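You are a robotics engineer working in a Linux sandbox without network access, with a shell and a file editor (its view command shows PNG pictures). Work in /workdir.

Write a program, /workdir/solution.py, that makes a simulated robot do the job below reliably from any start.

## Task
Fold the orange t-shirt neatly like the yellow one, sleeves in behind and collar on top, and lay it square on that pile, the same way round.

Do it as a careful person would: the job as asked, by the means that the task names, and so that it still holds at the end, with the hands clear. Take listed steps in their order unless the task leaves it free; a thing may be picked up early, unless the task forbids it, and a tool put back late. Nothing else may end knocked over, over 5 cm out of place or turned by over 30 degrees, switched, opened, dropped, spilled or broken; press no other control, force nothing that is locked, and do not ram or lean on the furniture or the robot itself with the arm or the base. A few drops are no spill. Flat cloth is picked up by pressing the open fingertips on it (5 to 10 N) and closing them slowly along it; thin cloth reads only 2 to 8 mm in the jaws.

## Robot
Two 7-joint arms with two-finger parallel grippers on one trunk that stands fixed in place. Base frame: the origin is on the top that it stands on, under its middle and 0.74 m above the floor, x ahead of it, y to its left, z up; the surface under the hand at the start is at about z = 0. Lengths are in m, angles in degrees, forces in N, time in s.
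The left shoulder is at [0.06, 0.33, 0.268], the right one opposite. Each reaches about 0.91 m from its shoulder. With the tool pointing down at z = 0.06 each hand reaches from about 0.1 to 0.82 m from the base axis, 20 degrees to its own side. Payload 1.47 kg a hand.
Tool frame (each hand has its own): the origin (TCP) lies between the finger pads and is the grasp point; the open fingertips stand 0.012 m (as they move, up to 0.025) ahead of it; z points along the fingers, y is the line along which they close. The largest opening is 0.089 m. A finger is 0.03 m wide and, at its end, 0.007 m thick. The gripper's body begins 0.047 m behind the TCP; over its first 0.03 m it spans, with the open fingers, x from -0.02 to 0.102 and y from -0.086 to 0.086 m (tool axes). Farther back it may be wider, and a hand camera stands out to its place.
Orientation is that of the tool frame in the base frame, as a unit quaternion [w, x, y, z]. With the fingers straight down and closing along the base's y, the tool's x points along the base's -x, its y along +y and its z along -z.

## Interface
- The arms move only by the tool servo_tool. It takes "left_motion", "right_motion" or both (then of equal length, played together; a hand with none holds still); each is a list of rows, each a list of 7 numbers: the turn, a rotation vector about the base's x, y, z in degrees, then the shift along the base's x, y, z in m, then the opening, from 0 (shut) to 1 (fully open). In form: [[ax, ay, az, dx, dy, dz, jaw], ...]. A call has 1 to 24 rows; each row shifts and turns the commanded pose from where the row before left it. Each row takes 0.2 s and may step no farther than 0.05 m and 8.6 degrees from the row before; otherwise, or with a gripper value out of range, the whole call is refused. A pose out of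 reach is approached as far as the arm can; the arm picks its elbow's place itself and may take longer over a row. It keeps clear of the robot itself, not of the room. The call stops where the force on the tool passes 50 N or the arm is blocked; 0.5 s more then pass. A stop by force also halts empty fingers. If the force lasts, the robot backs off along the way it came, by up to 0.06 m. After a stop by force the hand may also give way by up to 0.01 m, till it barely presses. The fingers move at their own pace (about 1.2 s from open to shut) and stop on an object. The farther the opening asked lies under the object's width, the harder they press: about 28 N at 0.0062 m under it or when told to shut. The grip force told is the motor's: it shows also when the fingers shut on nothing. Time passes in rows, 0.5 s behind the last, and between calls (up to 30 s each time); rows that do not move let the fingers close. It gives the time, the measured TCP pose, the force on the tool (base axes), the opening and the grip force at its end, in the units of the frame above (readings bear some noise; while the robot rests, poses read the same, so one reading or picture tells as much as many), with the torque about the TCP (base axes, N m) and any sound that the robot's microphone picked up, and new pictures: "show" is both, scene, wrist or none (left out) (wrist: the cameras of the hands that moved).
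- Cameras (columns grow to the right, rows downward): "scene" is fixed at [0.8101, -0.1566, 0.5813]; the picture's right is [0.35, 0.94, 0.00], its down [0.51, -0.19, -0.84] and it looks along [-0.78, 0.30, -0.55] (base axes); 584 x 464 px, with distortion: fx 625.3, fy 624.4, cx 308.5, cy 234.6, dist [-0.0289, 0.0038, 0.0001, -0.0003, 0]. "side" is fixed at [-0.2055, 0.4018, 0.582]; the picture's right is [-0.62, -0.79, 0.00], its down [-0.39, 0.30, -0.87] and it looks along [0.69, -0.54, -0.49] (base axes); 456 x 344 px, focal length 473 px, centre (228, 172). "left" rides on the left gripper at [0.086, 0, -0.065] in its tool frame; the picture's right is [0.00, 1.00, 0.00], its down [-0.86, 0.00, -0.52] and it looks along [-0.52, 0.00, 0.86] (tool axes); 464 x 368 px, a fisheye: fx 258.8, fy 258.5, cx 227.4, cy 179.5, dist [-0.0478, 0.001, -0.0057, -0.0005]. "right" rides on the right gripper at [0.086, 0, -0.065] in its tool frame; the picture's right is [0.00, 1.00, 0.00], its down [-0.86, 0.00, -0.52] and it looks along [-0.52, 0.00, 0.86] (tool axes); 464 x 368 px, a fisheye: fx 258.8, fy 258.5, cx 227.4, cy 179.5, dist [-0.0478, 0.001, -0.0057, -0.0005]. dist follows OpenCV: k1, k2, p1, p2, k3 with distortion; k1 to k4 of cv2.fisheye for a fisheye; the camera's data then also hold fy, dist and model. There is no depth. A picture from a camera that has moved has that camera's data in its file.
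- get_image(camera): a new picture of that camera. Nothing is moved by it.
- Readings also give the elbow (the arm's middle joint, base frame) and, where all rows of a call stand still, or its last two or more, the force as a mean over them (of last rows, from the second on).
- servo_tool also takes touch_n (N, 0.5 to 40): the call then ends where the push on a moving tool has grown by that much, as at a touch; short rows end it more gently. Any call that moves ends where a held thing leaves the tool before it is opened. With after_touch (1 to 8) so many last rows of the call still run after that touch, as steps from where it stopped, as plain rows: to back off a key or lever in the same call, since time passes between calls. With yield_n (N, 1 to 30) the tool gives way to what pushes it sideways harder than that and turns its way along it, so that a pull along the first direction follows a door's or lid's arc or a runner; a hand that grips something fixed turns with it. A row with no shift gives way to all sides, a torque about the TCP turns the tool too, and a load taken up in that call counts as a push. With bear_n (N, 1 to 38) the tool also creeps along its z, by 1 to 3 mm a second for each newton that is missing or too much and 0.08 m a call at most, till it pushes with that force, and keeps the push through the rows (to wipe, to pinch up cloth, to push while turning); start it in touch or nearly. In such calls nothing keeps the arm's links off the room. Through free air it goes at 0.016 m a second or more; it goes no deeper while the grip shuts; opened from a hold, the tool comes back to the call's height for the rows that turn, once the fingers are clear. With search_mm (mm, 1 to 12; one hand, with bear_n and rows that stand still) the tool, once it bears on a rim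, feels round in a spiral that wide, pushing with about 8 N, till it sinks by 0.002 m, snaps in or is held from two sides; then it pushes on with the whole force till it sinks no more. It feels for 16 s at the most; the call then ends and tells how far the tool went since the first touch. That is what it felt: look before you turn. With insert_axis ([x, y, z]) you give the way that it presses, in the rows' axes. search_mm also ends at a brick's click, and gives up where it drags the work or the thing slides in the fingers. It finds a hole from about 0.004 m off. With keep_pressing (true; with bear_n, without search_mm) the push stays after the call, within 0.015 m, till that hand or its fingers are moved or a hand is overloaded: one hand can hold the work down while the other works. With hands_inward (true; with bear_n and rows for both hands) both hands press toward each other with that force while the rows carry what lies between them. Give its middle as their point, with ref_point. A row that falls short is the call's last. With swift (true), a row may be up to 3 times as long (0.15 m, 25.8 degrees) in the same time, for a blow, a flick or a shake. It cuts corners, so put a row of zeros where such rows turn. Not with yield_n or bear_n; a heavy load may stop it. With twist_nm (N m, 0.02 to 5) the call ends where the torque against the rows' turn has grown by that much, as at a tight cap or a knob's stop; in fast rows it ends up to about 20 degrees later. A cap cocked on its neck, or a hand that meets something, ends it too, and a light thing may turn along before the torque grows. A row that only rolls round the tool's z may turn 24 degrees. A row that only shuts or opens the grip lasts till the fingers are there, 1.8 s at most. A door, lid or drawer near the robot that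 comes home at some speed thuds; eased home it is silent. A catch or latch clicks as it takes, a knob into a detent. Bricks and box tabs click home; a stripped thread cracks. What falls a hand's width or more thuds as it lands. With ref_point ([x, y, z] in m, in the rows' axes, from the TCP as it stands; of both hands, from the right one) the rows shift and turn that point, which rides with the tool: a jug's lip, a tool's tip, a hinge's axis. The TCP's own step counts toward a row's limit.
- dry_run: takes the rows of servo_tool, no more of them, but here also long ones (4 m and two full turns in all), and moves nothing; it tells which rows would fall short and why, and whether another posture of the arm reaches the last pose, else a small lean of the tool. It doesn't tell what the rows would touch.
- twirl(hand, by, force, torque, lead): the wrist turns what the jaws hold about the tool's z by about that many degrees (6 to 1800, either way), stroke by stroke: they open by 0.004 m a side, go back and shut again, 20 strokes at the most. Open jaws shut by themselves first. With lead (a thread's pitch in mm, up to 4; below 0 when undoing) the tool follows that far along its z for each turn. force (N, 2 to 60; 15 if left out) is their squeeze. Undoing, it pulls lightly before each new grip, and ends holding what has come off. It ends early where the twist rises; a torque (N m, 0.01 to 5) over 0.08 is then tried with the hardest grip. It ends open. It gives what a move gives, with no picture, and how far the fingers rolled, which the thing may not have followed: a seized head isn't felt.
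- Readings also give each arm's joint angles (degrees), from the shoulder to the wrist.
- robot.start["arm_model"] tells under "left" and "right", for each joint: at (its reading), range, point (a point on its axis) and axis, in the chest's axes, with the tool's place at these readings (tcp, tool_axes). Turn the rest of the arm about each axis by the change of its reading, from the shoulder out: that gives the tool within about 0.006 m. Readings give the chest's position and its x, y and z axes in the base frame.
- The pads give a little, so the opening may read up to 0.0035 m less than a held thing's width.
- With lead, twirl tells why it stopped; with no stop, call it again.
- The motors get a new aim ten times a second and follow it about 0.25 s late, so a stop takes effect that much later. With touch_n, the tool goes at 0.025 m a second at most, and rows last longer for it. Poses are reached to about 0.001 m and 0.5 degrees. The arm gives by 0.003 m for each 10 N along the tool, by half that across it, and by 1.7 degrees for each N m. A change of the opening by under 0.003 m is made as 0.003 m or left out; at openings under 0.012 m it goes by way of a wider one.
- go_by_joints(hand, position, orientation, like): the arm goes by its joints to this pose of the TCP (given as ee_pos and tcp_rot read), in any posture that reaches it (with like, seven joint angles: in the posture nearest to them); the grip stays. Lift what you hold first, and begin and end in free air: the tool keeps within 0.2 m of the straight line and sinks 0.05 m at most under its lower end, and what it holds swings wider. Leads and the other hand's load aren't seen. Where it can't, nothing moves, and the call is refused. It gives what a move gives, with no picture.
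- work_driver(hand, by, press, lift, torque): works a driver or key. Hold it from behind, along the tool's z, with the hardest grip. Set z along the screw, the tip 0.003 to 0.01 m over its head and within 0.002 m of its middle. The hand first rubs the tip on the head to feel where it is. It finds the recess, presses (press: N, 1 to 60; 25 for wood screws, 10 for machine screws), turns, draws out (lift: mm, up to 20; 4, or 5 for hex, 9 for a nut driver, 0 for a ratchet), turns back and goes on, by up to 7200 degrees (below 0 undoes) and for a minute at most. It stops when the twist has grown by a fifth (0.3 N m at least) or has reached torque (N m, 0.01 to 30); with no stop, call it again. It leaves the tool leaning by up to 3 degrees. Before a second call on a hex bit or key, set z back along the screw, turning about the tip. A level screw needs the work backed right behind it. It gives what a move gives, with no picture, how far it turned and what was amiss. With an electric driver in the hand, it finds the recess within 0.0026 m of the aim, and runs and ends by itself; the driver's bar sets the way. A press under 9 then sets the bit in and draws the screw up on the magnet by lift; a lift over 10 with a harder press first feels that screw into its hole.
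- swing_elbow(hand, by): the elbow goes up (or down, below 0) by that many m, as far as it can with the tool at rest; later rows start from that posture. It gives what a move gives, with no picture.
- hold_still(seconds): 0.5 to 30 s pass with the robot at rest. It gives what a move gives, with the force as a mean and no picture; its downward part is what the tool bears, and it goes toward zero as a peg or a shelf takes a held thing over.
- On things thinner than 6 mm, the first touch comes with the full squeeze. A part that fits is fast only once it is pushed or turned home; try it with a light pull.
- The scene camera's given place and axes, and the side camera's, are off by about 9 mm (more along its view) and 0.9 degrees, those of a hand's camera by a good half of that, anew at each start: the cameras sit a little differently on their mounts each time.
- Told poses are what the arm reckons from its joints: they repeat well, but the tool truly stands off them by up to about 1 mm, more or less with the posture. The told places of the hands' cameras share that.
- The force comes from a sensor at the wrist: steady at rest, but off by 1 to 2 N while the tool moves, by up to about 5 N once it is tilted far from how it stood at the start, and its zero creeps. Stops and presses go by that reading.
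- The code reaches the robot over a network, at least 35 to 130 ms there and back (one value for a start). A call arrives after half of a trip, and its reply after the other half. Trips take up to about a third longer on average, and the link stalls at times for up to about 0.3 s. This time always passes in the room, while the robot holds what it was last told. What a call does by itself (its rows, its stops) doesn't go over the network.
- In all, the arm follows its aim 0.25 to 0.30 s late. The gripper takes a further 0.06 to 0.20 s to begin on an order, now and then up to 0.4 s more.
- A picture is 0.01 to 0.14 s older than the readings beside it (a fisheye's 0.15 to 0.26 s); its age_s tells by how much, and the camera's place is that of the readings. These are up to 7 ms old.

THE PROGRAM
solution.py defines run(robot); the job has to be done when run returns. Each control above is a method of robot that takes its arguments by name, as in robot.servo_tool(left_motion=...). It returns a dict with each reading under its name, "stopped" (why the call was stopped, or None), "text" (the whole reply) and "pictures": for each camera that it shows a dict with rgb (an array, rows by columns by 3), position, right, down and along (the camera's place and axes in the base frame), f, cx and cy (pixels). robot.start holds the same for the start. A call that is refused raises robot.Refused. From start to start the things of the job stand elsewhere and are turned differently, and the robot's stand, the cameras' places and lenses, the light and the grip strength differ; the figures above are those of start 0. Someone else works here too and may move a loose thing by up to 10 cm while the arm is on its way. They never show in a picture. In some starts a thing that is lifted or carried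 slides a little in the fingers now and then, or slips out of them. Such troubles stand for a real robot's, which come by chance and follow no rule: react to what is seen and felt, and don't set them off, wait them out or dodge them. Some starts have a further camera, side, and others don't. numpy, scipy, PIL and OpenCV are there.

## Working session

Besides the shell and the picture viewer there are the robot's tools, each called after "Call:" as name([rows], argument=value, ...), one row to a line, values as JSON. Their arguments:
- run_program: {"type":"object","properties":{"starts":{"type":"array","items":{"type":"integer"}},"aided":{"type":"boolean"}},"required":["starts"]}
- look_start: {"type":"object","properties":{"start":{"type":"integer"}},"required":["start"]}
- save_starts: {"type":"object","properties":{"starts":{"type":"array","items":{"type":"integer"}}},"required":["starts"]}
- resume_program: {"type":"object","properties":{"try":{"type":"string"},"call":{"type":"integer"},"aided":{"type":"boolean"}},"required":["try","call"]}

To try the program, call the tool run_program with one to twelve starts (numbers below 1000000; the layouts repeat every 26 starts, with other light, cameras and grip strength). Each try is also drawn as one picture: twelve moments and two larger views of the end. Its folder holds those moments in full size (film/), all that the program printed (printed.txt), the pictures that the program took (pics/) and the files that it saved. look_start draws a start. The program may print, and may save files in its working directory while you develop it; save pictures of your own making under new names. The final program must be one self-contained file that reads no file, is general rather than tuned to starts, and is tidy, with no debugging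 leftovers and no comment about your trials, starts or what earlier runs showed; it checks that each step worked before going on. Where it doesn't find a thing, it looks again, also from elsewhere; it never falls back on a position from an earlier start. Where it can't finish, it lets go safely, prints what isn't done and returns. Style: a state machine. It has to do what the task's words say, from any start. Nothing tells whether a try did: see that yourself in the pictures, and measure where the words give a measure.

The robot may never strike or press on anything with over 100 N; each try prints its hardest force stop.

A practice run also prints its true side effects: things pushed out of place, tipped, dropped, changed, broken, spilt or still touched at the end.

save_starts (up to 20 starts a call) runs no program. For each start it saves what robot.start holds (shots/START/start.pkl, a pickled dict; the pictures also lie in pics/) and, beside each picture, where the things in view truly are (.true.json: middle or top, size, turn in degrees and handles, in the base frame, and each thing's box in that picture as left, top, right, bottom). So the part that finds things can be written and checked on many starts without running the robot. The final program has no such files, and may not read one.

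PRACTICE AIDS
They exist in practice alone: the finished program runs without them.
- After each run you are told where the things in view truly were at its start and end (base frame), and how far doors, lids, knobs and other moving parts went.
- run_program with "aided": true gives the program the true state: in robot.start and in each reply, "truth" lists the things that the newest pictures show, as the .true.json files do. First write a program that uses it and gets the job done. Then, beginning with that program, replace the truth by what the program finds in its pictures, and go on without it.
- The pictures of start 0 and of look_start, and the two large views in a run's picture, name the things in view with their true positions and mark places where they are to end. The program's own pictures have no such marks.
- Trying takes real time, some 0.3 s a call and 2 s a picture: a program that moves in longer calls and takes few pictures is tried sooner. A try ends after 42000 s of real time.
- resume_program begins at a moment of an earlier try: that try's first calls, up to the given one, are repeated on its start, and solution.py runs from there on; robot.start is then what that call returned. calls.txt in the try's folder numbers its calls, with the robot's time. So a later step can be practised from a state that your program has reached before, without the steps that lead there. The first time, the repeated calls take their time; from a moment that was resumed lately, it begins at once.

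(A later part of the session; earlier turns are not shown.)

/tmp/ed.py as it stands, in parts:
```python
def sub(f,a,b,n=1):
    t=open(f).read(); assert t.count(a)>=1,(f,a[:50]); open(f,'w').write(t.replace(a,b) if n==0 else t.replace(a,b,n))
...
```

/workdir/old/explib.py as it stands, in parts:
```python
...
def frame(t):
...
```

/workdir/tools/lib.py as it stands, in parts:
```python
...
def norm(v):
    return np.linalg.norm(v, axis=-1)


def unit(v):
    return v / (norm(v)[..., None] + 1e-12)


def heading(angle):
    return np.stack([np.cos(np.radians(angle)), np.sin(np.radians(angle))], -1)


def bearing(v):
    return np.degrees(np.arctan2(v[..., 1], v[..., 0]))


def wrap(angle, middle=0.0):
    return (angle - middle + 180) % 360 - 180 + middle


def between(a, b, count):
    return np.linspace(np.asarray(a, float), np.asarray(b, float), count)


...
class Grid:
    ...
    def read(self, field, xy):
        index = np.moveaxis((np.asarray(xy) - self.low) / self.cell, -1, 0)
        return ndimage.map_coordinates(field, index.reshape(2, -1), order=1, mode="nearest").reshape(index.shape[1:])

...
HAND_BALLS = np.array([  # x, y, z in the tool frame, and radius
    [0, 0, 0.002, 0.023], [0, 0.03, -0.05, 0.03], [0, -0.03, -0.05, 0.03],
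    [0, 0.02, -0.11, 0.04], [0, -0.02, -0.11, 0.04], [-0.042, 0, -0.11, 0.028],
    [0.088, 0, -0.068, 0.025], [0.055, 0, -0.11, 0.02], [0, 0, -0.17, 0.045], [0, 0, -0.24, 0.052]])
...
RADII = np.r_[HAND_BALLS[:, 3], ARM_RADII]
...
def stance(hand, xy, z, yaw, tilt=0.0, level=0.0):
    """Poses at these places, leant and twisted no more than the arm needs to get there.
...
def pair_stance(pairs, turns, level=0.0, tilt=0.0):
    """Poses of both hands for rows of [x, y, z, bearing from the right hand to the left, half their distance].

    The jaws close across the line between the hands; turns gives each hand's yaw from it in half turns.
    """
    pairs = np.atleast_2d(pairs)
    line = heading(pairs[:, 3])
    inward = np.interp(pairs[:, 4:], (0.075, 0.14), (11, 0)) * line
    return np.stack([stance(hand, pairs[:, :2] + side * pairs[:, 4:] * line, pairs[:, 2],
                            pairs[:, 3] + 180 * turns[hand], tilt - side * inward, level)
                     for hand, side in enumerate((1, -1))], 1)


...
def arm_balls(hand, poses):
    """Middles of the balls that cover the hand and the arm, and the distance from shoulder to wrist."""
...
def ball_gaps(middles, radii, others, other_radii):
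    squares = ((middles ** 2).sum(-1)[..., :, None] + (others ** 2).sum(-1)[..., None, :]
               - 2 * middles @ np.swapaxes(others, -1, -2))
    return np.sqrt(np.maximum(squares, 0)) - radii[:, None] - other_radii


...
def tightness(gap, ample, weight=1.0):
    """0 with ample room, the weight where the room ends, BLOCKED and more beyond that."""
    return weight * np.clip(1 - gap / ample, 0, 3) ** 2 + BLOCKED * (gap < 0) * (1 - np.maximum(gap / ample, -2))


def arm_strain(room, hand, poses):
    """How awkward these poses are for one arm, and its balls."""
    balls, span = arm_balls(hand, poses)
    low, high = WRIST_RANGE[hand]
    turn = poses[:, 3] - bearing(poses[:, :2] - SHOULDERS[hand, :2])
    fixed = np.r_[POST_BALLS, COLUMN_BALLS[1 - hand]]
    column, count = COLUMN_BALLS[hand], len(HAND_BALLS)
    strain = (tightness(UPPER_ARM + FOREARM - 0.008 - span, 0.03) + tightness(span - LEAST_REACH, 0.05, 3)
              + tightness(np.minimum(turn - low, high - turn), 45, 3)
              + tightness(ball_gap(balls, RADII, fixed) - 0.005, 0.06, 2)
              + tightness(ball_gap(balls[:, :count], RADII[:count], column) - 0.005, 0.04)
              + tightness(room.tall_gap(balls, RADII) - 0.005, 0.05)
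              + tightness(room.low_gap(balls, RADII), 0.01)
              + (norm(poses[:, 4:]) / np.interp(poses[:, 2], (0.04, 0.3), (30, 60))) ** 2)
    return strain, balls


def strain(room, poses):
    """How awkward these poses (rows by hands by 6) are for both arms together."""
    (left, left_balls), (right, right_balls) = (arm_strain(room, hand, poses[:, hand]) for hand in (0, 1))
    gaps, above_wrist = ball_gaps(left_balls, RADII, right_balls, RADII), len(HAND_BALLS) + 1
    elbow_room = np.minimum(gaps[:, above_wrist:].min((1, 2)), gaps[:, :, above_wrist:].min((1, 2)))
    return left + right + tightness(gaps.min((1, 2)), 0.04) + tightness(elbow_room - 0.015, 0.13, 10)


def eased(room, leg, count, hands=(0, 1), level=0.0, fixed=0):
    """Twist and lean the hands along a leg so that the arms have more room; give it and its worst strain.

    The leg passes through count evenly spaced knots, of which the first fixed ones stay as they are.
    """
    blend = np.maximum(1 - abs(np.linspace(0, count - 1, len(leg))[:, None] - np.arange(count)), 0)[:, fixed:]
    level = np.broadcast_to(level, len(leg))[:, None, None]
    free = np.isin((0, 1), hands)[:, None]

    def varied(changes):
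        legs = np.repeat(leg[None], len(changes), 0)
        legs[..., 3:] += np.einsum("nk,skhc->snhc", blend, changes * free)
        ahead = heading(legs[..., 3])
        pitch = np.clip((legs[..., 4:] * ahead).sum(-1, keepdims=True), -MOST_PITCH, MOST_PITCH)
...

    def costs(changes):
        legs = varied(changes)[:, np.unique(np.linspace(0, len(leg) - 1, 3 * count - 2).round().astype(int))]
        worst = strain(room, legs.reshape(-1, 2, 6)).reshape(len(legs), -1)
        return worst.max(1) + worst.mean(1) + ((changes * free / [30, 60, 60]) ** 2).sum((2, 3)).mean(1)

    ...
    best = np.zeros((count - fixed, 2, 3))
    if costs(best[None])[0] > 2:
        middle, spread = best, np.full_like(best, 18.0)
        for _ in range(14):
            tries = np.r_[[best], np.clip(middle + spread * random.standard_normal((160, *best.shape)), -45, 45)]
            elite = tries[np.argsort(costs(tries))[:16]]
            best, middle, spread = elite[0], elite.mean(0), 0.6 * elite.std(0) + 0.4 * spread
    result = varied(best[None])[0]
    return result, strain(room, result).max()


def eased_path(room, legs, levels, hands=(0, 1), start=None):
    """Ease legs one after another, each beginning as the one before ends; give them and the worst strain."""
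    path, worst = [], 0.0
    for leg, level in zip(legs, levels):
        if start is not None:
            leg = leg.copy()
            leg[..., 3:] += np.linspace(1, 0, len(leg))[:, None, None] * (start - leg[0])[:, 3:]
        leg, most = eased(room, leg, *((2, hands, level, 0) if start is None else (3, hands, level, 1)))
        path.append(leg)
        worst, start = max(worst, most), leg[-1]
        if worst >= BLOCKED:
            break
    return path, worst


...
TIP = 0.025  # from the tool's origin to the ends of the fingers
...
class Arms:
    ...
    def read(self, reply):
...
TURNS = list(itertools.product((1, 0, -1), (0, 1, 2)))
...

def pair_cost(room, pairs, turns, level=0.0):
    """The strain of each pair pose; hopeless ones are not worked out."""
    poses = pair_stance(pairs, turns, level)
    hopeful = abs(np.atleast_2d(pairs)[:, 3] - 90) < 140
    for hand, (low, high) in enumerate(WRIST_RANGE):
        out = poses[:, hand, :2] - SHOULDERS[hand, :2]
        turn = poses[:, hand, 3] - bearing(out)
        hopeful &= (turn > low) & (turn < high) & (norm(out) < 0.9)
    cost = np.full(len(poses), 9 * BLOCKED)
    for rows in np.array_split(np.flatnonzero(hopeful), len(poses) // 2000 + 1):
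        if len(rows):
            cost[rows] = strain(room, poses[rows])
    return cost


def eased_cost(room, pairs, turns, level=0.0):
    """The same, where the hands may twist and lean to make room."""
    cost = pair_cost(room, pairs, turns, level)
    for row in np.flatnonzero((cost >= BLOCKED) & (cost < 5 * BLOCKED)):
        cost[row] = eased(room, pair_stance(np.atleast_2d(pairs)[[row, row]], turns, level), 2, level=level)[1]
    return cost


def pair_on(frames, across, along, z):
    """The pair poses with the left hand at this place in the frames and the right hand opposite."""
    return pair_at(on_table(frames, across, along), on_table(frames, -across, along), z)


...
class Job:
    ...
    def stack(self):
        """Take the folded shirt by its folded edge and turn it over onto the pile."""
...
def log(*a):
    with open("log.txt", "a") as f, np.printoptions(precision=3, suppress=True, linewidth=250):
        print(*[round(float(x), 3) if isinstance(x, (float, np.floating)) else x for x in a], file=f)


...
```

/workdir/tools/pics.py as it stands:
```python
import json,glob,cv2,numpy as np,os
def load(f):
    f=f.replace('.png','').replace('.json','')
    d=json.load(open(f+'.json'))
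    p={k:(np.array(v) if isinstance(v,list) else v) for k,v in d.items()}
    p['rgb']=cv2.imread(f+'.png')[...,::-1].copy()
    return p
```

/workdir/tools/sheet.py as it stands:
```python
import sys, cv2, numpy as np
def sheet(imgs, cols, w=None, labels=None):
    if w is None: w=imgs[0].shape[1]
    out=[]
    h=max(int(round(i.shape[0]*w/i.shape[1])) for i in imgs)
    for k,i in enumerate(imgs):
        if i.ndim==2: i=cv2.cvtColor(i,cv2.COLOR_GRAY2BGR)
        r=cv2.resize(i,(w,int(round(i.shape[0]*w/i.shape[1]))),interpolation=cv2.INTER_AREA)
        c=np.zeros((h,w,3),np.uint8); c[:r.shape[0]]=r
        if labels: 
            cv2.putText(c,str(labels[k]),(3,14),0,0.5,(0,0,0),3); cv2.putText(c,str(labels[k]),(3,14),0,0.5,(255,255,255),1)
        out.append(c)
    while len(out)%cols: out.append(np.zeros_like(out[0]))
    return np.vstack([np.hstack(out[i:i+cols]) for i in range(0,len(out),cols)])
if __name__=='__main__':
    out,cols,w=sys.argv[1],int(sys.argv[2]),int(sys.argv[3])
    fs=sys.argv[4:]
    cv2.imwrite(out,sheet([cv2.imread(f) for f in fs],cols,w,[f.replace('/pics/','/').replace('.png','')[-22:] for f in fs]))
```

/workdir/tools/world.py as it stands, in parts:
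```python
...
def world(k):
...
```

```bash
cd /workdir && cat tools/layouts.py | head -40; cat tools/mock.py; cat tools/mocks.sh; cat tools/world.py | head -60; ls /tmp/mock | head -50
```

```text
import json,glob,numpy as np,cv2,sys
sys.path.insert(0,'/workdir/tools')
from sheet import sheet
ims=[]
S=170
def P(p): return (int((0.85+p[1])*S),int((p[0]+0.12)*S))
for k in range(26):
    T={}
    for f in glob.glob(f'shots/{k}/pics/*.true.json'):
        for t in json.load(open(f))['things']: T[t['name']]=t
    im=np.full((int(1.05*S),int(1.7*S),3),235,np.uint8)
    for s in (1,-1):
        cv2.circle(im,P((.06,.33*s)),int(.065*S),(90,90,90),-1); cv2.circle(im,P((.06,.33*s)),int(.725*S),(180,180,180),1);cv2.circle(im,P((.06,.33*s)),int(.25*S),(180,180,180),1)
    cv2.circle(im,P((0,0)),int(.07*S),(90,90,90),-1)
    for n,t in T.items():
        if 'corners' in t:
            cv2.fillPoly(im,[np.array([P(c) for c in t['corners']])],(0,120,255))
        elif 'size' in t and 'white' not in n:
            a=np.radians(t['yaw']);R=np.array([[np.cos(a),-np.sin(a)],[np.sin(a),np.cos(a)]])
            c=np.array(t['centre'][:2]);h=np.array(t['size'][:2])/2
            cv2.fillPoly(im,[np.array([P(c+R@(h*s)) for s in ((1,1),(1,-1),(-1,-1),(-1,1))])],(0,220,220) if 'yellow' in n else (120,60,60))
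            if 'yellow' in n: cv2.circle(im,P(c+R@[0,0.1]),4,(0,0,200),-1)
    ims.append(im)
cv2.imwrite('view/layouts.png',sheet(ims,5,None,list(range(26))))
"""kinematic mock with an ideal cloth: python tools/mock.py layouts..."""
import sys,os,time,traceback; sys.path.insert(0,'/workdir/tools')
import lib; from lib import *
from world import world
from pics import load
import glob,pickle
D='/tmp/mock/'+(sys.argv[1] if len(sys.argv)>1 else 'x'); os.makedirs(D,exist_ok=True); os.chdir(D)
G=Grid((-0.4,-1.2),(1.3,1.2),0.002)
PIC=load('/workdir/runs/005_start0/pics/002_left')
r_,c_=np.indices((368,464)); u=(c_-PIC['cx'])/PIC['f']; v=(r_-PIC['cy'])/PIC['fy']; rd=np.hypot(u,v)+1e-9
th=np.linspace(0,1.4,300); T=np.interp(rd,th*np.polyval([*PIC['dist'][::-1],1],th**2),th)
RAY=np.dstack([u/rd*np.sin(T),v/rd*np.sin(T),np.cos(T)])
def poly(im,xy,col): cv2.fillPoly(im,[np.round((xy-G.low)/G.cell)[:,::-1].astype(np.int32)],col)
class Mock:
    class Refused(Exception): pass
    def __init__(s,k):
        s.room,s.pile=world(k); st=pickle.load(open(f'/workdir/shots/{k}/start.pkl','rb'))
        s.pos=[np.array(st[h+'_ee_pos'],float) for h in HANDS]; s.rot=[Rotation.from_quat(np.roll(st[h+'_tcp_rot'],-1)) for h in HANDS]
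        s.j=[st[h+'_joint angles'][-1] for h in HANDS]; s.w=[.089,.089]; s.t=0; s.start=s.reply(); R=s.room
        s.base=np.zeros((*G.xy.shape[:2],3),np.uint8); s.base[:]=(120,140,155)
        s.base[(R.grid.read(R.floor,G.xy)<0)&(R.grid.read(R.low,G.xy)>0)]=(150,140,120); s.base[(abs(G.xy[...,1])>.89)|(G.xy[...,0]>.94)|(G.xy[...,0]<-.1)]=(150,140,120)
        P=s.pile; w=P.width/2; L=P.length
        s.base[R.grid.read(R.low,G.xy)<-.004]=(220,220,220)
        poly(s.base,on_table(P.frame,np.array([w,w,.05,0,-.05,-w,-w]),np.array([0,L-.016,L,L-.015,L,L-.016,0])),(200,170,70))
        s.heap=R.grid.read(R.shirt.astype(float),G.xy)>.5; s.shirt=None; s.worst=0
    def reply(s,**k):
        d={'stopped':None,'text':'every row is in reach','time_s':s.t,**k}
        for i,h in enumerate(HANDS):
            d.update({h+'_ee_pos':s.pos[i].copy(),h+'_tcp_rot':np.roll(s.rot[i].as_quat(),1),h+'_grip_width':s.w[i],h+'_elbow':s.elbow(i),h+'_contact_force':[0,0,0],h+'_joint angles':[0,0,0,0,0,0,s.j[i]]})
        return d
    def servo_tool(s,swift=False,touch_n=None,bear_n=None,**k):
        for i,h in enumerate(HANDS):
            rows=k.get(h+'_motion',[])
            assert len(rows)<=24
            for r in rows[:2] if touch_n else rows:
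                assert norm(np.array(r[3:6]))<=(.15 if swift else .05) and norm(np.array(r[:3]))<=(25.8 if swift else 8.6) and 0<=r[6]<=1,r
                s.pos[i]=s.pos[i]+r[3:6]; s.rot[i]=Rotation.from_rotvec(r[:3],degrees=True)*s.rot[i]; s.w[i]=max(r[6]*.089,.004)
                s.j[i]=wrap((1-2*i)*(bearing(-s.rot[i].apply([1,0,0]))-bearing(s.pos[i][:2]-SHOULDERS[i,:2])-180),s.j[i])
        s.t+=.5+.2*max(len(k.get(h+'_motion',[])) for h in HANDS)
        return s.reply(stopped='touch' if touch_n else None)
    def elbow(s,i):
        a=s.rot[i].apply([0,0,1]); return arm_balls(i,np.array([[*s.pos[i],0,*(unit(a[:2])*np.degrees(np.arccos(min(-a[2],1))))]]))[0][0,-2]
    def go_by_joints(s,hand,position,orientation,like):
        i=HANDS.index(hand); s.pos[i]=np.array(position); s.rot[i]=Rotation.from_quat(np.roll(orientation,-1)); s.j[i]=like[-1]; s.t+=2; return s.reply()
    def dry_run(s,**k): return s.reply()
    def get_image(s,camera):
        i=HANDS.index(camera); A=s.rot[i].apply([[0,1,0],[-.857,0,-.515],[-.515,0,.857]]); e=s.pos[i]+s.rot[i].apply(EYE_PLACE)
        im=s.base.copy()
        if s.shirt is None: im[s.heap]=(200,110,60)
        else:
            poly(im,s.shirt,(200,110,60))
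            if s.green is not None: poly(im,s.green,(60,100,60))
        d=RAY@A; xy=e[:2]+d[...,:2]*((.012-e[2])/np.minimum(d[...,2],-.01))[...,None]; ix=((xy-G.low)/G.cell).astype(np.float32)
        return s.reply(pictures={camera:{**PIC,'rgb':cv2.remap(im,ix[...,1],ix[...,0],1),'position':e,'right':A[0],'down':A[1],'along':A[2]}})
FLAT=[(.156,0),(.156,.235),(.195,.25),(.2,.3),(.17,.35),(.14,.372),(.061,.403),(.05,.42),(.03,.409)]
def sym(l,r=None): return np.array(l+[(-a,b) for a,b in (r or l)[::-1]])
STRIP=[(.094,0),(.094,.39)]+FLAT[-3:]
def trial(k,face0=1):
    m=Mock(k); j=Job(m); ev=[]; st={'face':face0,'n':0}
    hang=j.hands.hang
    def put(frame,pts,green=False):
        m.shirt=on_table(frame,*pts.T); m.green=on_table(frame,np.array([.05,.05,-.05,-.05]),np.array([.2,.26,.26,.2])) if green else None
    def h(plans,**kw):
        ch=j.hands.choose; got={}
        def c(*a):
            r=ch(*a); got['p']=r; return r
        j.hands.choose=c
        try: name,s,e=hang(plans,**kw)
        finally: j.hands.choose=ch
        worst=strain(j.eyes.room,np.concatenate(got['p'][0])).max()
        way=bearing(e[:2]-s[:2]); ev.append(f'{name[0]}{e[3]:.0f}:{worst:.0f}')
        if 'widest' not in kw: put(m.pile.frame,sym([(.094,0),(.094,.229)])); return name,s,e
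        pk=got['p'][0][0][-1]; st['n']+=1
        if st['n']>1:
            w0=pk[:,:2].mean(0)-m.shirt.mean(0); cr=lambda a,b:np.sign(a[0]*b[1]-a[1]*b[0])
            st['face']*=cr(w0,pk[0,:2]-pk[1,:2])*cr(heading(way),heading(e[3]))
        if st['n']==1: put([*e[:2],way+180],np.array([(.15,0),(.17,.33),(-.11,.38),(-.13,0)]),st['face']<0); return name,s,e
        fr=[*(e[:2]+.016*heading(way)),way+180] if name=='hem' else [*(e[:2]-.355*heading(way)),way]
        put(np.array(fr),sym(FLAT),st['face']<0); return name,s,e
    j.hands.hang=h
    f2=j.hands.fold
    def two(*a,**kw):
        ch=j.hands.choose; got={}
        def c(*a):
            r=ch(*a); got['p']=r; return r
        j.hands.choose=c
        try: f2(*a,**kw)
        finally: j.hands.choose=ch
        n=len(j.folded); ev.append('%s:%.0f'%('ffh'[n],strain(j.eyes.room,np.concatenate(got['p'][0])).max()))
        put(j.fit.frame,[sym(STRIP,FLAT),sym(STRIP),sym([(.094,.2)]+STRIP[1:])][n])
    j.hands.fold=two
    lg=lib.log
    def l(*a):
        if a[0]=='SETBACK': ev.append('!'+str(a[1])[:12])
        if a[0]=='STATE': ev.append('|') if a[1]=='check' else 0
        lg(*a)
    lib.log=l; lib.MOST_SETBACKS=1; lib.MOST_HANGS=6; t=time.time()
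    try: j.run()
    except Exception: traceback.print_exc()
    lib.log=lg
    print(k,face0,'%.0fs sim %.0f'%(time.time()-t,m.t),*ev,flush=True)
if __name__=='__main__':
    if os.path.exists('log.txt'): os.remove('log.txt')
    for a in sys.argv[1:]: trial(int(a.strip('u')),-1 if 'u' in a else 1)
#!/bin/bash
cd /workdir; export OMP_NUM_THREADS=1 OPENBLAS_NUM_THREADS=1
echo "$@" | tr ' ' '\n' | xargs -P2 -n1 python tools/mock.py 2>&1 | cut -c1-220
import sys,glob,json; sys.path.insert(0,'/workdir/tools')
from lib import *
from pics import load
from sheet import sheet
import pickle,time
def world(k):
    d=glob.glob(f'/workdir/runs/00[56]_start{k}')[0]
    vs=[View(load(f)) for f in sorted(glob.glob(d+'/pics/002_[lr]*.png'))+sorted(glob.glob(d+'/pics/003_[lr]*.png'))]
    r=Room(vs)
    T={}
    for f in glob.glob(f'/workdir/shots/{k}/pics/*.true.json'):
        for t in json.load(open(f))['things']: T[t['name']]=t
    y=T['folded yellow t-shirt']; a=y['yaw']+90
    return r,Pile([*(np.array(y['centre'][:2])-.1145*heading(a)),a],.189,.229,.042)
if __name__=='__main__':
  ims=[];L=[]
  for k in ([int(a) for a in sys.argv[1:]] or range(23)):
    r,pile=world(k); t=time.time(); p=Planner(r,pile)
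    land=min(p.landings.values())
    lay=np.min([c for h,c in p.lay.items() if h[0]=='shoulders'],0)
    tot=p.fold+lay; i=np.argmin(tot)
    print(k,'n',len(p.frames),'land %.1f'%land,'best fold %.1f lay %.1f foot %.1f'%(p.fold[i]-land,lay[i],p.foot[i]),'dir',p.frames[i,2],'ok',(tot<tot[i]+2).sum(),
      'again by class',[float(round(min((p.again[f]+p.foot)[np.cos(np.radians(p.frames[:,2]-a))>.9].min(initial=999),999),1)) for f,a in ((1,180),(1,0))],'t %.1f'%(time.time()-t))
    im=cv2.resize(room_image(r),None,fx=1,fy=1)
    cv2.polylines(im,[((on_table(p.frames[i],*np.array(BODY[:1]+SLEEVE+BODY[2:]+[(-a,b) for a,b in (BODY[:1]+SLEEVE+BODY[2:])[::-1]]).T)-r.grid.low)/.005)[:,::-1].astype(np.int32)],1,(0,0,255),1)
    ims.append(im[:,40:320]);L.append(k)
  cv2.imwrite('/workdir/view/a.png',sheet(ims,6,260,L))
0
0u
1
10
10u
11
12
13
13u
14
15
16
16u
17
18
19
2
20
21
22
23
3
3u
4
5
6
6u
7
7u
8
9
k01_room.png
k02_room.png
k03_pile.png
k04_look.png
k05_room.png
k06_pile.png
k07_look.png
k08_room.png
k09_pile.png
k100_pile.png
k100_strip.png
k101_look.png
k101_room.png
k102_pile.png
k102_room.png
k103_packet.png
k103_pile.png
k104_result.png
k104_room.png
```

```bash
cd /workdir && python tools/layouts.py && ls runs/003_start0 runs/004_start23 runs/004_start24 runs/007_start23 runs/016_start23 runs/017_start23 | head -80; cat shots/23/pics/*.true.json | head -c 1500
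```

```text
runs/003_start0:
calls.txt
film
film.png
pics
printed.txt
solution.py

runs/004_start23:
calls.txt
end.png
film
film.png
pics
printed.txt
solution.py

runs/004_start24:
calls.txt
end.png
film
film.png
pics
printed.txt
solution.py

runs/007_start23:
calls.txt
film
film.png
log.txt
m1l.png
m1r.png
m2l.png
m2r.png
m3l.png
m3r.png
pics
printed.txt
solution.py

runs/016_start23:
calls.txt
film
film.png
k01_room.png
k02_room.png
k03_pile.png
k04_look.png
k05_room.png
k06_pile.png
k07_look.png
k08_room.png
k09_pile.png
k10_look.png
k11_room.png
k12_pile.png
k13_look.png
k14_room.png
k15_pile.png
k16_look.png
k17_room.png
k18_pile.png
k19_look.png
k20_room.png
k21_pile.png
k22_look.png
k23_room.png
k24_pile.png
k25_look.png
k26_room.png
k27_pile.png
k28_look.png
k29_room.png
k30_pile.png
k31_look.png
k32_room.png
k33_pile.png
k34_look.png
k35_room.png
{"time_s": 0.0, "things": [{"name": "orange t-shirt", "centre": [0.348, 0.063, 0.026], "corners": [[0.232, 0.075, 0.005], [0.303, -0.027, 0.031], [0.464, -0.006, 0.007], [0.359, 0.177, 0.008]], "top_z": 0.073, "own_corners": [[0.367, 0.06, 0.001], [0.322, 0.109, 0.001], [0.293, 0.14, 0.005], [0.428, 0.005, 0.001]], "lies_open": 0.24, "neck": [0.324, 0.175, 0.001], "box": [35, -23, 185, 129]}, {"name": "folded yellow t-shirt", "centre": [0.293, -0.345, 0.031], "size": [0.189, 0.229, 0.021], "yaw": -120.0, "tilt": 0, "foot_top_z": [0.021, 0.042], "box": [-42, 14, 17, 133]}, {"name": "folded white t-shirt", "centre": [0.302, -0.342, 0.01], "size": [0.189, 0.229, 0.021], "yaw": -122.0, "tilt": 0, "foot_top_z": [-0.002, 0.022], "box": [-42, 9, 24, 134]}]}{"time_s": 0.0, "things": [{"name": "orange t-shirt", "centre": [0.348, 0.063, 0.026], "corners": [[0.232, 0.075, 0.005], [0.303, -0.027, 0.031], [0.464, -0.006, 0.007], [0.359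, 0.177, 0.008]], "top_z": 0.073, "own_corners": [[0.367, 0.06, 0.001], [0.322, 0.109, 0.001], [0.293, 0.14, 0.005], [0.428, 0.005, 0.001]], "lies_open": 0.24, "neck": [0.324, 0.175, 0.001], "box": [275, 13, 411, 155]}, {"name": "folded yellow t-shirt", "centre": [0.293, -0.345, 0.031], "size": [0.189, 0.229, 0.021], "yaw": -120.0, "tilt": 0, "foot_top_z": [0.021, 0.042], "box": [35, -27, 170, 138]}, {"name": "folded white t-shirt", "centre": [0.302, -0.342, 0.01], "size": [0.189, 0.229, 0.021], "yaw": -122.0, "tilt": 0, "foot_top_z": [-0.002, 0.022], "box":
```

View /workdir/view/layouts.png

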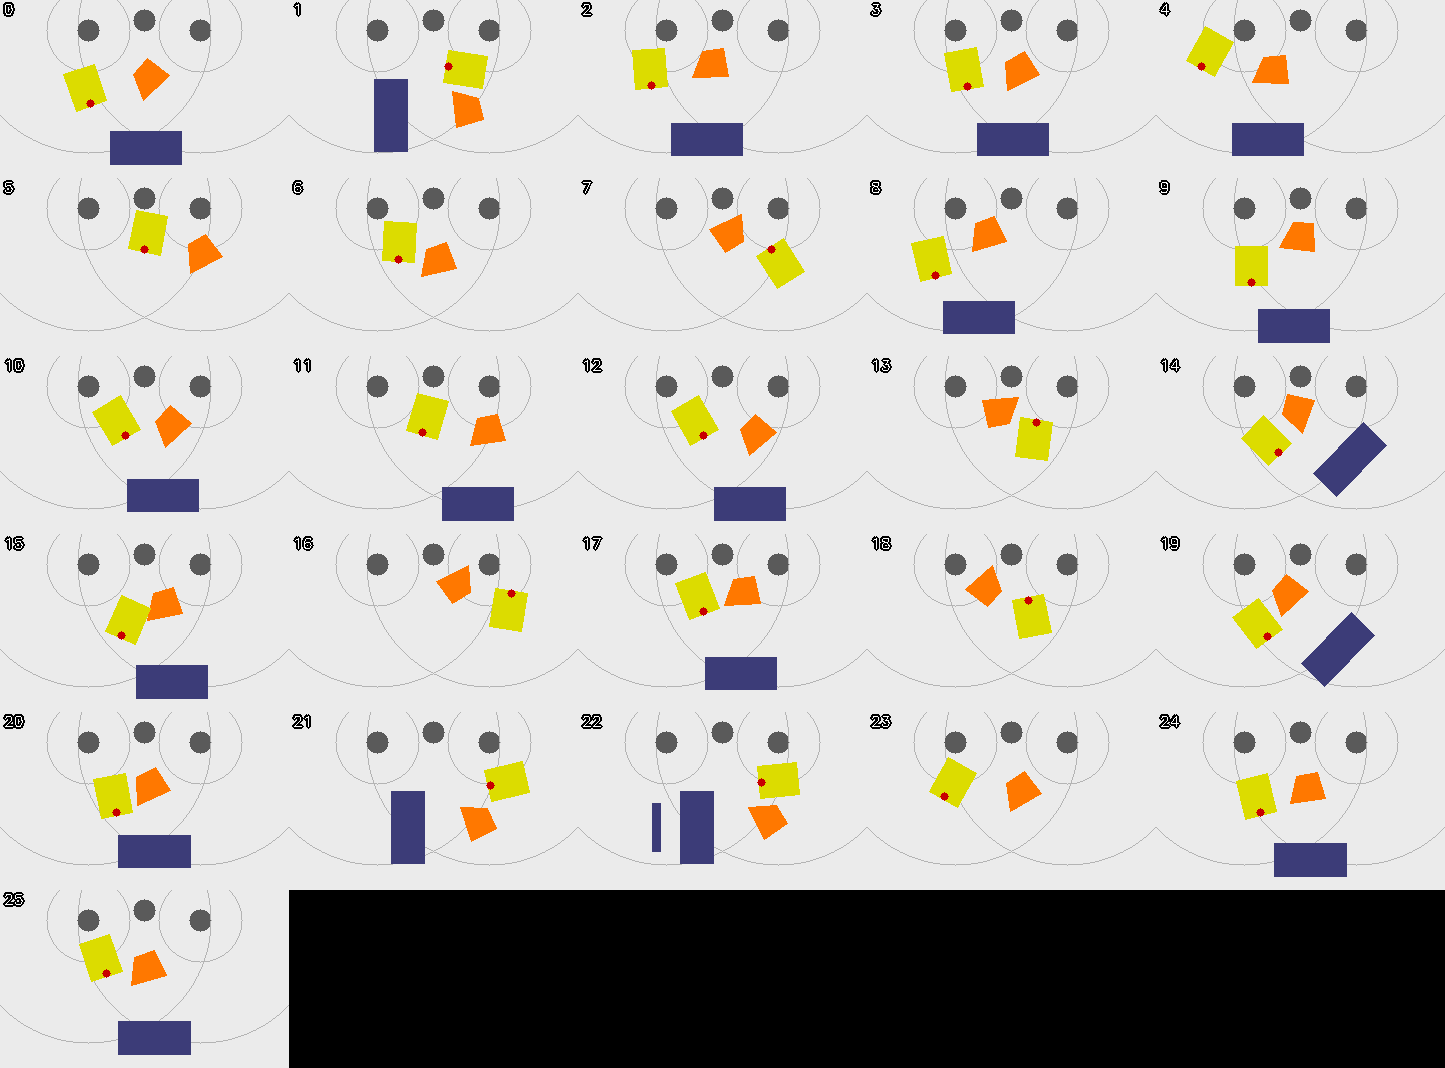

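```bash
cd /workdir && cat > /tmp/lean.py <<'E'
import sys,re,glob; sys.path.insert(0,'/workdir/tools')
from lib import *
for s in sys.argv[2:]:
    L=open(f'/workdir/runs/{sys.argv[1]}_start{s}/log.txt').read().split('\n')
    print('--',s,*[l[:150] for l in L if l.startswith(('strip','result'))],[l.split('z')[1][:6] for l in L if l.startswith('pile')][-1],sep='\n   ')
    i=[k for k,l in enumerate(L) if l.startswith('hang packet')]
    if not i: continue
    for l in L[i[0]+3:i[0]+6]:
        P=np.array([eval(m) for m in re.findall(r'[lr] (\[[^\]]*\])',l)],float)
        if len(P)<2: continue
        line=bearing(P[0,:2]-P[1,:2]); 
        print('   z',P[:,2],'d %.0f'%norm(P[0,:2]-P[1,:2]),'twist',((P[:,3]-line+90)%180-90).round(),'out-of-plane',(P[:,4:]@heading(line+90)).round(),'in-plane',(P[:,4:]@heading(line)).round(),re.findall(r'w([\d.]+)',l))
E
python /tmp/lean.py 019 0 2 20 6 10 16 8
```

```text
--
   0
   strip [  0.321   0.205 269.096] 0.17 0.396 0.993 [0.013 0.003 0.008 0.007] extents [[76, 80, 81, 81, 81, 82, 80], [84, 88, 89, 89, 91, 96, 98]]
   result [-0.023 -0.028] 15.0 0.179 0.176 0.964 [0.011 0.005 0.009 0.012]
    0.04 
   z [28. 33.] d 156 twist [-25.  -8.] out-of-plane [ 8. -2.] in-plane [-18.  22.] ['8.4', '7.6']
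   z [345. 344.] d 159 twist [36.  0.] out-of-plane [ 2. -7.] in-plane [-23.  13.] ['8.4', '7.2']
   z [100.  98.] d 158 twist [32.  6.] out-of-plane [ 10. -12.] in-plane [-21.  11.] ['8.0', '7.2']
--
   2
   strip [  0.271   0.183 285.554] 0.144 0.421 0.993 [0.015 0.003 0.004 0.003] extents [[61, 63, 63, 62, 60, 57, 56], [84, 87, 87, 86, 85, 83, 84]]
   result [-0.002 -0.016] 9.5 0.139 0.221 0.989 [0.015 0.009 0.003 0.004]
    0.04 
   z [29. 29.] d 143 twist [-33. -13.] out-of-plane [13. -6.] in-plane [-20.  24.] ['6.0', '4.0']
   z [334. 334.] d 155 twist [36. -0.] out-of-plane [ 2. -5.] in-plane [-36.  20.] ['6.0', '3.6']
   z [100.  97.] d 146 twist [34.  5.] out-of-plane [24.  1.] in-plane [-27.   7.] ['6.0', '3.6']
--
   20
   strip [  0.541   0.107 178.624] 0.147 0.423 1.005 [0.01  0.004 0.003 0.004] extents [[64, 65, 66, 65, 62, 59, 59], [86, 87, 84, 83, 86, 85, 87]]
   result [ 0.008 -0.038] -10.5 0.14 0.194 0.989 [0.015 0.005 0.004 0.007]
    0.035
   z [30. 29.] d 135 twist [-2. 25.] out-of-plane [0. 3.] in-plane [-11.   8.] ['6.9', '8.5']
   z [338. 337.] d 143 twist [-17.  -1.] out-of-plane [-1.  2.] in-plane [-8. 12.] ['6.4', '8.0']
   z [94. 92.] d 138 twist [-40.  -1.] out-of-plane [1. 2.] in-plane [-11.   7.] ['6.4', '7.6']
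--
   6
   strip [  0.406   0.305 255.368] 0.152 0.41 1.0 [0.014 0.004 0.005 0.004] extents [[61, 67, 68, 69, 67, 68, 68], [91, 91, 92, 91, 87, 83, 81]]
   result [ 0.003 -0.025] -3.0 0.181 0.207 0.993 [0.01  0.016 0.014 0.009]
    0.045
   z [32. 32.] d 132 twist [-64.  -2.] out-of-plane [16. -1.] in-plane [-9.  8.] ['6.0', '6.8']
   z [348. 346.] d 142 twist [-12.  -2.] out-of-plane [2. 0.] in-plane [-10.  11.] ['4.8', '6.4']
   z [103. 104.] d 138 twist [-43.   4.] out-of-plane [ 6. 29.] in-plane [-15.  -3.] ['4.8', '6.0']
--
   10
   strip [  0.409   0.35  252.412] 0.176 0.404 0.989 [0.015 0.005 0.013 0.006] extents [[76, 80, 81, 76, 75, 76, 78], [91, 95, 103, 107, 107, 104, 99]]
   result [-0.015 -0.016] 9.0 0.212 0.193 0.973 [0.008 0.002 0.007 0.021]
    0.025
   z [33. 35.] d 152 twist [ 13. -15.] out-of-plane [-0. -6.] in-plane [-5. 23.] ['8.7', '5.5']
   z [331. 331.] d 153 twist [24.  1.] out-of-plane [ 2. -1.] in-plane [-7.  6.] ['8.0', '5.3']
   z [85. 84.] d 155 twist [13.  0.] out-of-plane [18. 15.] in-plane [-9. 13.] ['7.6', '5.3']
--
   16
   strip [  0.267   0.165 282.034] 0.162 0.42 0.991 [0.011 0.003 0.005 0.004] extents [[68, 74, 75, 75, 75, 76, 76], [90, 93, 94, 92, 89, 86, 84]]
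   result [ 0.006 -0.011] -1.0 0.186 0.227 1.01 [0.012 0.019 0.004 0.004]
    0.015
   z [31. 34.] d 143 twist [6. 8.] out-of-plane [-2.  4.] in-plane [-14.  22.] ['7.1', '7.5']
   z [326. 324.] d 142 twist [-11. -37.] out-of-plane [-6. 41.] in-plane [11. 34.] ['6.8', '6.8']
   z [74. 77.] d 147 twist [  0. -35.] out-of-plane [4. 4.] in-plane [-11.  28.] ['7.1', '7.1']
--
   8
   strip [  0.484   0.224 242.331] 0.152 0.416 1.001 [0.015 0.002 0.005 0.004] extents [[66, 68, 68, 68, 66, 66, 68], [88, 90, 89, 87, 87, 86, 84]]
   result [ 0.003 -0.014] 0.5 0.165 0.227 1.008 [0.014 0.007 0.002 0.007]
    0.025
   z [32. 32.] d 140 twist [11. -6.] out-of-plane [-4. -2.] in-plane [-19.  15.] ['7.7', '6.4']
   z [330. 332.] d 154 twist [45.  2.] out-of-plane [  0. -11.] in-plane [-44.  11.] ['6.4', '6.1']
   z [86. 82.] d 146 twist [36.  5.] out-of-plane [22. -7.] in-plane [-28.   8.] ['6.1', '6.1']
```

```bash
cd /workdir && cat tools/build.py tools/ed.py; cat > /tmp/gap.py <<'E'
import sys; sys.path.insert(0,'/workdir/tools')
from lib import *
n=len(HAND_BALLS)
for name,(yl,yr) in dict(outout=(-90,90),inout=(90,90),inin=(90,-90)).items():
  for half in (.058,.066,.075,.09,.11,.13):
    best=[]
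    for a in range(-10,41,2):
      for b in range(-10,41,2):
        P=np.array([[[.4,half,.03,yl,0,-a],[.4,-half,.03,yr,0,b]]],float)
        P=np.array(P); 
        for h in (0,1): P[:,h,:2]-=TIP*np.sin(np.radians(norm(P[:,h,4:])))[:,None]*unit(P[:,h,4:])
        l,r=(arm_balls(h,P[:,h])[0][:,:n] for h in (0,1))
        g=ball_gaps(l,RADII[:n],r,RADII[:n]).min()
        if g>.015: best.append((a*a+b*b,a,b))
    print(name,half,min(best)[1:] if best else None)
E
python /tmp/gap.py
```

```text
import glob,sys,re
final='final' in sys.argv
extra=[a for a in sys.argv[1:] if a.endswith('.py')]
parts=sorted(glob.glob('/workdir/src/[1-9]*.py'))
txt=''.join(open(p).read() for p in parts)
if final:
    txt=''.join(l for l in txt.splitlines(True) if '#DEV' not in l)
else:
    txt+=open('/workdir/src/0_dev.py').read()+''.join(open(e).read() for e in extra)
open('/workdir/'+('solution.py' if 'lib' not in sys.argv else 'tools/lib.py'),'w').write(txt)
compile(txt,'solution','exec')
def sub(f,a,b,n=1):
    t=open(f).read(); assert t.count(a)>=1,(f,a[:50]); open(f,'w').write(t.replace(a,b) if n==0 else t.replace(a,b,n))
def cut(f,a,b,new):
    t=open(f).read(); i=t.index(a); j=t.index(b,i) if b else len(t); open(f,'w').write(t[:i]+new+t[j:])
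outout 0.058 (8, 10)
outout 0.066 (4, 6)
outout 0.075 (2, 2)
outout 0.09 (0, 0)
outout 0.11 (0, 0)
outout 0.13 (0, 0)
inout 0.058 (6, 24)
inout 0.066 (4, 18)
inout 0.075 (0, 12)
inout 0.09 (0, 2)
inout 0.11 (0, 0)
inout 0.13 (0, 0)
inin 0.058 (32, 32)
inin 0.066 (22, 34)
inin 0.075 (22, 26)
inin 0.09 (16, 18)
inin 0.11 (6, 8)
inin 0.13 (0, 0)
```

```bash
cd /workdir && cp -r src old/src_019 && cat > /tmp/e1.py <<'E'
import sys; sys.path.insert(0,'/workdir/tools')
from ed import *
f='src/2_model.py'
sub(f,'''    inward = np.interp(pairs[:, 4:], (0.075, 0.14), (11, 0)) * line
    return np.stack([stance(hand, pairs[:, :2] + side * pairs[:, 4:] * line, pairs[:, 2],
                            pairs[:, 3] + 180 * turns[hand], tilt - side * inward, level)
                     for hand, side in enumerate((1, -1))], 1)
''','''    apart = np.interp(pairs[:, 4:], (0.075, 0.14), (11, 0))
    dodge = np.interp(pairs[:, 4:], (0.058, 0.09), (13, 0))
    faces_camera = (turns[1] == 1, turns[0] == 0)
    return np.stack([stance(hand, pairs[:, :2] + side * pairs[:, 4:] * line, pairs[:, 2], pairs[:, 3] + 180 * turns[hand],
                            tilt - side * (apart + dodge * faces_camera[hand]) * line, level)
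                     for hand, side in enumerate((1, -1))], 1)


def distortion(poses):
    """How much the jaws are twisted from closing across the line between the hands."""
    twists = wrap(2 * (poses[..., 3] - bearing(poses[:, :1, :2] - poses[:, 1:, :2]))) / 2
    return ((twists / 30) ** 2).sum(-1)
''')
sub(f,"tightness(np.minimum(turn - low, high - turn), 45, 3)","tightness(np.minimum(turn - low, high - turn), 30, 3)")
sub(f,'''def eased(room, leg, count, hands=(0, 1), level=0.0, fixed=0):''','''def eased(room, leg, count, hands=(0, 1), level=0.0, fixed=0, care=0.0):''')
sub(f,'''    The leg passes through count evenly spaced knots, of which the first fixed ones stay as they are.
''','''    The leg passes through count evenly spaced knots, of which the first fixed ones stay as they are.
    Care is the weight given to keeping the cloth between the hands straight.
''')
sub(f,'''    def costs(changes):''','''    def burden(poses):
        return strain(room, poses) + care * distortion(poses)

    def costs(changes):''')
sub(f,"worst = strain(room, legs.reshape(-1, 2, 6))","worst = burden(legs.reshape(-1, 2, 6))")
sub(f,"return result, strain(room, result).max()","return result, burden(result).max()")
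sub(f,"def eased_path(room, legs, levels, hands=(0, 1), start=None):","def eased_path(room, legs, levels, hands=(0, 1), start=None, care=0.0):")
sub(f,"(3, hands, level, 1)))","(3, hands, level, 1)), care)")
f='src/6_plan.py'
sub(f,"def pair_cost(room, pairs, turns, level=0.0):","def pair_cost(room, pairs, turns, level=0.0, care=1.0):")
sub(f,"cost[rows] = strain(room, poses[rows])","cost[rows] = strain(room, poses[rows]) + care * distortion(poses[rows])")
sub(f,'''def eased_cost(room, pairs, turns, level=0.0):''','''def eased_cost(room, pairs, turns, level=0.0, care=1.0):''')
sub(f,"cost = pair_cost(room, pairs, turns, level)\n","cost = pair_cost(room, pairs, turns, level, care)\n")
sub(f,"2, level=level)[1]","2, level=level, care=care)[1]")
E
python /tmp/e1.py && python tools/build.py lib && cat > /tmp/land.py <<'E'
import sys; sys.path.insert(0,'/workdir/tools')
from lib import *
from world import world
import pickle
for k in range(23):
    r,pile=world(k); r.pile_top=.042; pickle.dump((r,pile),open(f'/tmp/world{k}.pkl','wb'))
    out=[]
    for side,turns in itertools.product((1,-1),TURNS):
        end=pair_on(pile.frame,side*.066,.025,.073); start=pair_on(pile.frame,side*.066,.27,.287)
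        if abs(end[3]-90)>140: continue
        leg=pair_stance(between(start,end,7),turns)
        if strain(r,leg).max()>900: continue
        l,w=eased(r,leg,3,care=6)
        if w<100: out.append((round(w,1),side,turns,round(float(distortion(l).max()),1)))
    print(k,np.round(pile.middle,2),round(wrap(pile.frame[2])),*sorted(out)[:5],flush=True)
E
python /tmp/land.py 2>&1 | sed 's/np.float64//g'
```

```text
0 [ 0.4  -0.35] 19 ((1.2), 1, (0, 0), 0.0) ((1.8), 1, (0, 1), 0.0) ((4.8), 1, (-1, 0), 0.3) ((4.9), 1, (-1, 1), 0.3) ((5.7), 1, (1, 0), 0.3)
1 [0.29 0.19] -99 ((2.1), -1, (-1, 0), 0.1) ((2.3), -1, (0, 0), 0.0) ((2.3), 1, (1, 2), 0.0) ((2.6), -1, (0, 1), 0.0) ((2.8), 1, (1, 1), 0.0)
2 [ 0.28 -0.43] 5 ((1.9), 1, (0, 0), 0.0) ((2.3), 1, (0, 1), 0.0) ((5.5), 1, (1, 0), 0.2) ((5.7), 1, (1, 1), 0.2) ((5.8), 1, (-1, 0), 0.4)
3 [ 0.29 -0.28] 10 ((1.4), 1, (0, 0), 0.0) ((2.8), 1, (0, 1), 0.0) ((5.5), 1, (1, 0), 0.2) ((5.7), 1, (1, 1), 0.3) ((6.0), 1, (-1, 0), 0.5)
4 [ 0.18 -0.53] -30
5 [0.2  0.02] -11 ((3.1), 1, (0, 1), 0.0) ((3.1), 1, (1, 1), 0.0) ((7.8), 1, (0, 0), 0.5) ((7.9), 1, (1, 0), 0.5) ((9.8), 1, (1, 2), 1.1)
6 [ 0.26 -0.2 ] -3 ((1.8), 1, (0, 0), 0.0) ((2.3), 1, (0, 1), 0.0) ((3.4), 1, (1, 0), 0.1) ((4.0), 1, (1, 1), 0.1) ((11.3), 1, (-1, 0), 1.4)
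7 [0.38 0.34] -147 ((1.2), -1, (1, 0), 0.0) ((1.3), -1, (0, 0), 0.0) ((1.4), -1, (1, 1), 0.0) ((1.8), -1, (0, 1), 0.0) ((29.1), -1, (1, 2), 4.2)
8 [ 0.35 -0.47] 13 ((1.6), 1, (0, 0), 0.0) ((2.0), 1, (0, 1), 0.0) ((4.9), 1, (-1, 0), 0.2) ((4.9), 1, (-1, 1), 0.3) ((6.1), 1, (1, 0), 0.3)
9 [ 0.4  -0.29] 0 ((1.2), 1, (0, 0), 0.0) ((1.7), 1, (1, 0), 0.1) ((2.2), 1, (0, 1), 0.0) ((2.3), 1, (1, 1), 0.1) ((12.2), 1, (-1, 0), 1.5)
10 [ 0.26 -0.16] 31 ((1.4), 1, (0, 0), 0.0) ((2.7), 1, (-1, 0), 0.2) ((2.9), 1, (-1, 1), 0.1) ((3.0), 1, (0, 1), 0.0) ((13.5), 1, (1, 0), 1.6)
11 [ 0.23 -0.04] -16 ((1.4), 1, (1, 1), 0.0) ((2.4), 1, (0, 1), 0.0) ((5.9), 1, (1, 0), 0.4) ((6.7), 1, (0, 0), 0.4) ((12.3), 1, (1, 2), 1.5)
12 [ 0.26 -0.16] 30 ((1.5), 1, (0, 0), 0.0) ((2.8), 1, (-1, 0), 0.1) ((3.1), 1, (-1, 1), 0.2) ((3.4), 1, (0, 1), 0.0) ((12.9), 1, (1, 0), 1.5)
13 [0.37 0.13] 172 ((1.2), -1, (1, 1), 0.0) ((1.9), -1, (0, 1), 0.0) ((2.9), -1, (1, 0), 0.2) ((3.1), -1, (0, 0), 0.2) ((10.5), -1, (1, 2), 1.2)
14 [ 0.38 -0.2 ] 45 ((1.2), 1, (0, 0), 0.0) ((1.6), 1, (-1, 0), 0.1) ((1.7), 1, (0, 1), 0.0) ((1.8), 1, (-1, 1), 0.1) ((3.3), -1, (1, 2), 0.0)
15 [ 0.39 -0.1 ] -23 ((1.2), 1, (1, 1), 0.0) ((1.8), 1, (0, 1), 0.0) ((1.8), 1, (1, 0), 0.1) ((2.4), 1, (0, 0), 0.1) ((18.3), 1, (1, 2), 2.5)
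16 [0.33 0.44] 171 ((3.6), -1, (1, 1), 0.0) ((4.0), -1, (0, 1), 0.0) ((5.6), -1, (1, 2), 0.3) ((5.8), -1, (0, 2), 0.3) ((8.9), -1, (1, 0), 0.4)
17 [ 0.24 -0.15] 21 ((1.6), 1, (0, 0), 0.0) ((3.4), 1, (0, 1), 0.0) ((4.5), 1, (-1, 0), 0.3) ((4.7), 1, (-1, 1), 0.3) ((9.4), 1, (1, 0), 0.9)
18 [0.37 0.12] -169 ((1.1), -1, (0, 0), 0.0) ((1.2), -1, (1, 0), 0.1) ((1.2), -1, (1, 1), 0.0) ((2.5), -1, (0, 1), 0.0) ((21.2), -1, (1, 2), 3.0)
19 [ 0.4  -0.25] 37 ((1.2), 1, (0, 0), 0.0) ((1.7), 1, (0, 1), 0.0) ((2.5), 1, (-1, 0), 0.2) ((2.7), 1, (-1, 1), 0.1) ((10.9), 1, (1, 0), 1.2)
20 [ 0.37 -0.18] 11 ((1.2), 1, (0, 0), 0.0) ((2.3), 1, (0, 1), 0.0) ((3.0), 1, (1, 0), 0.1) ((3.6), 1, (1, 1), 0.2) ((9.6), 1, (-1, 0), 1.1)
21 [0.29 0.43] -77 ((4.1), 1, (1, 2), 0.0) ((4.7), 1, (1, 1), 0.0) ((9.7), 1, (0, 2), 0.4) ((9.8), 1, (0, 1), 0.4)
22 [0.28 0.33] -84 ((2.9), -1, (0, 0), 0.0) ((3.0), -1, (0, 1), 0.0) ((3.6), 1, (1, 1), 0.0) ((3.7), 1, (1, 2), 0.0) ((6.6), 1, (0, 1), 0.2)
```

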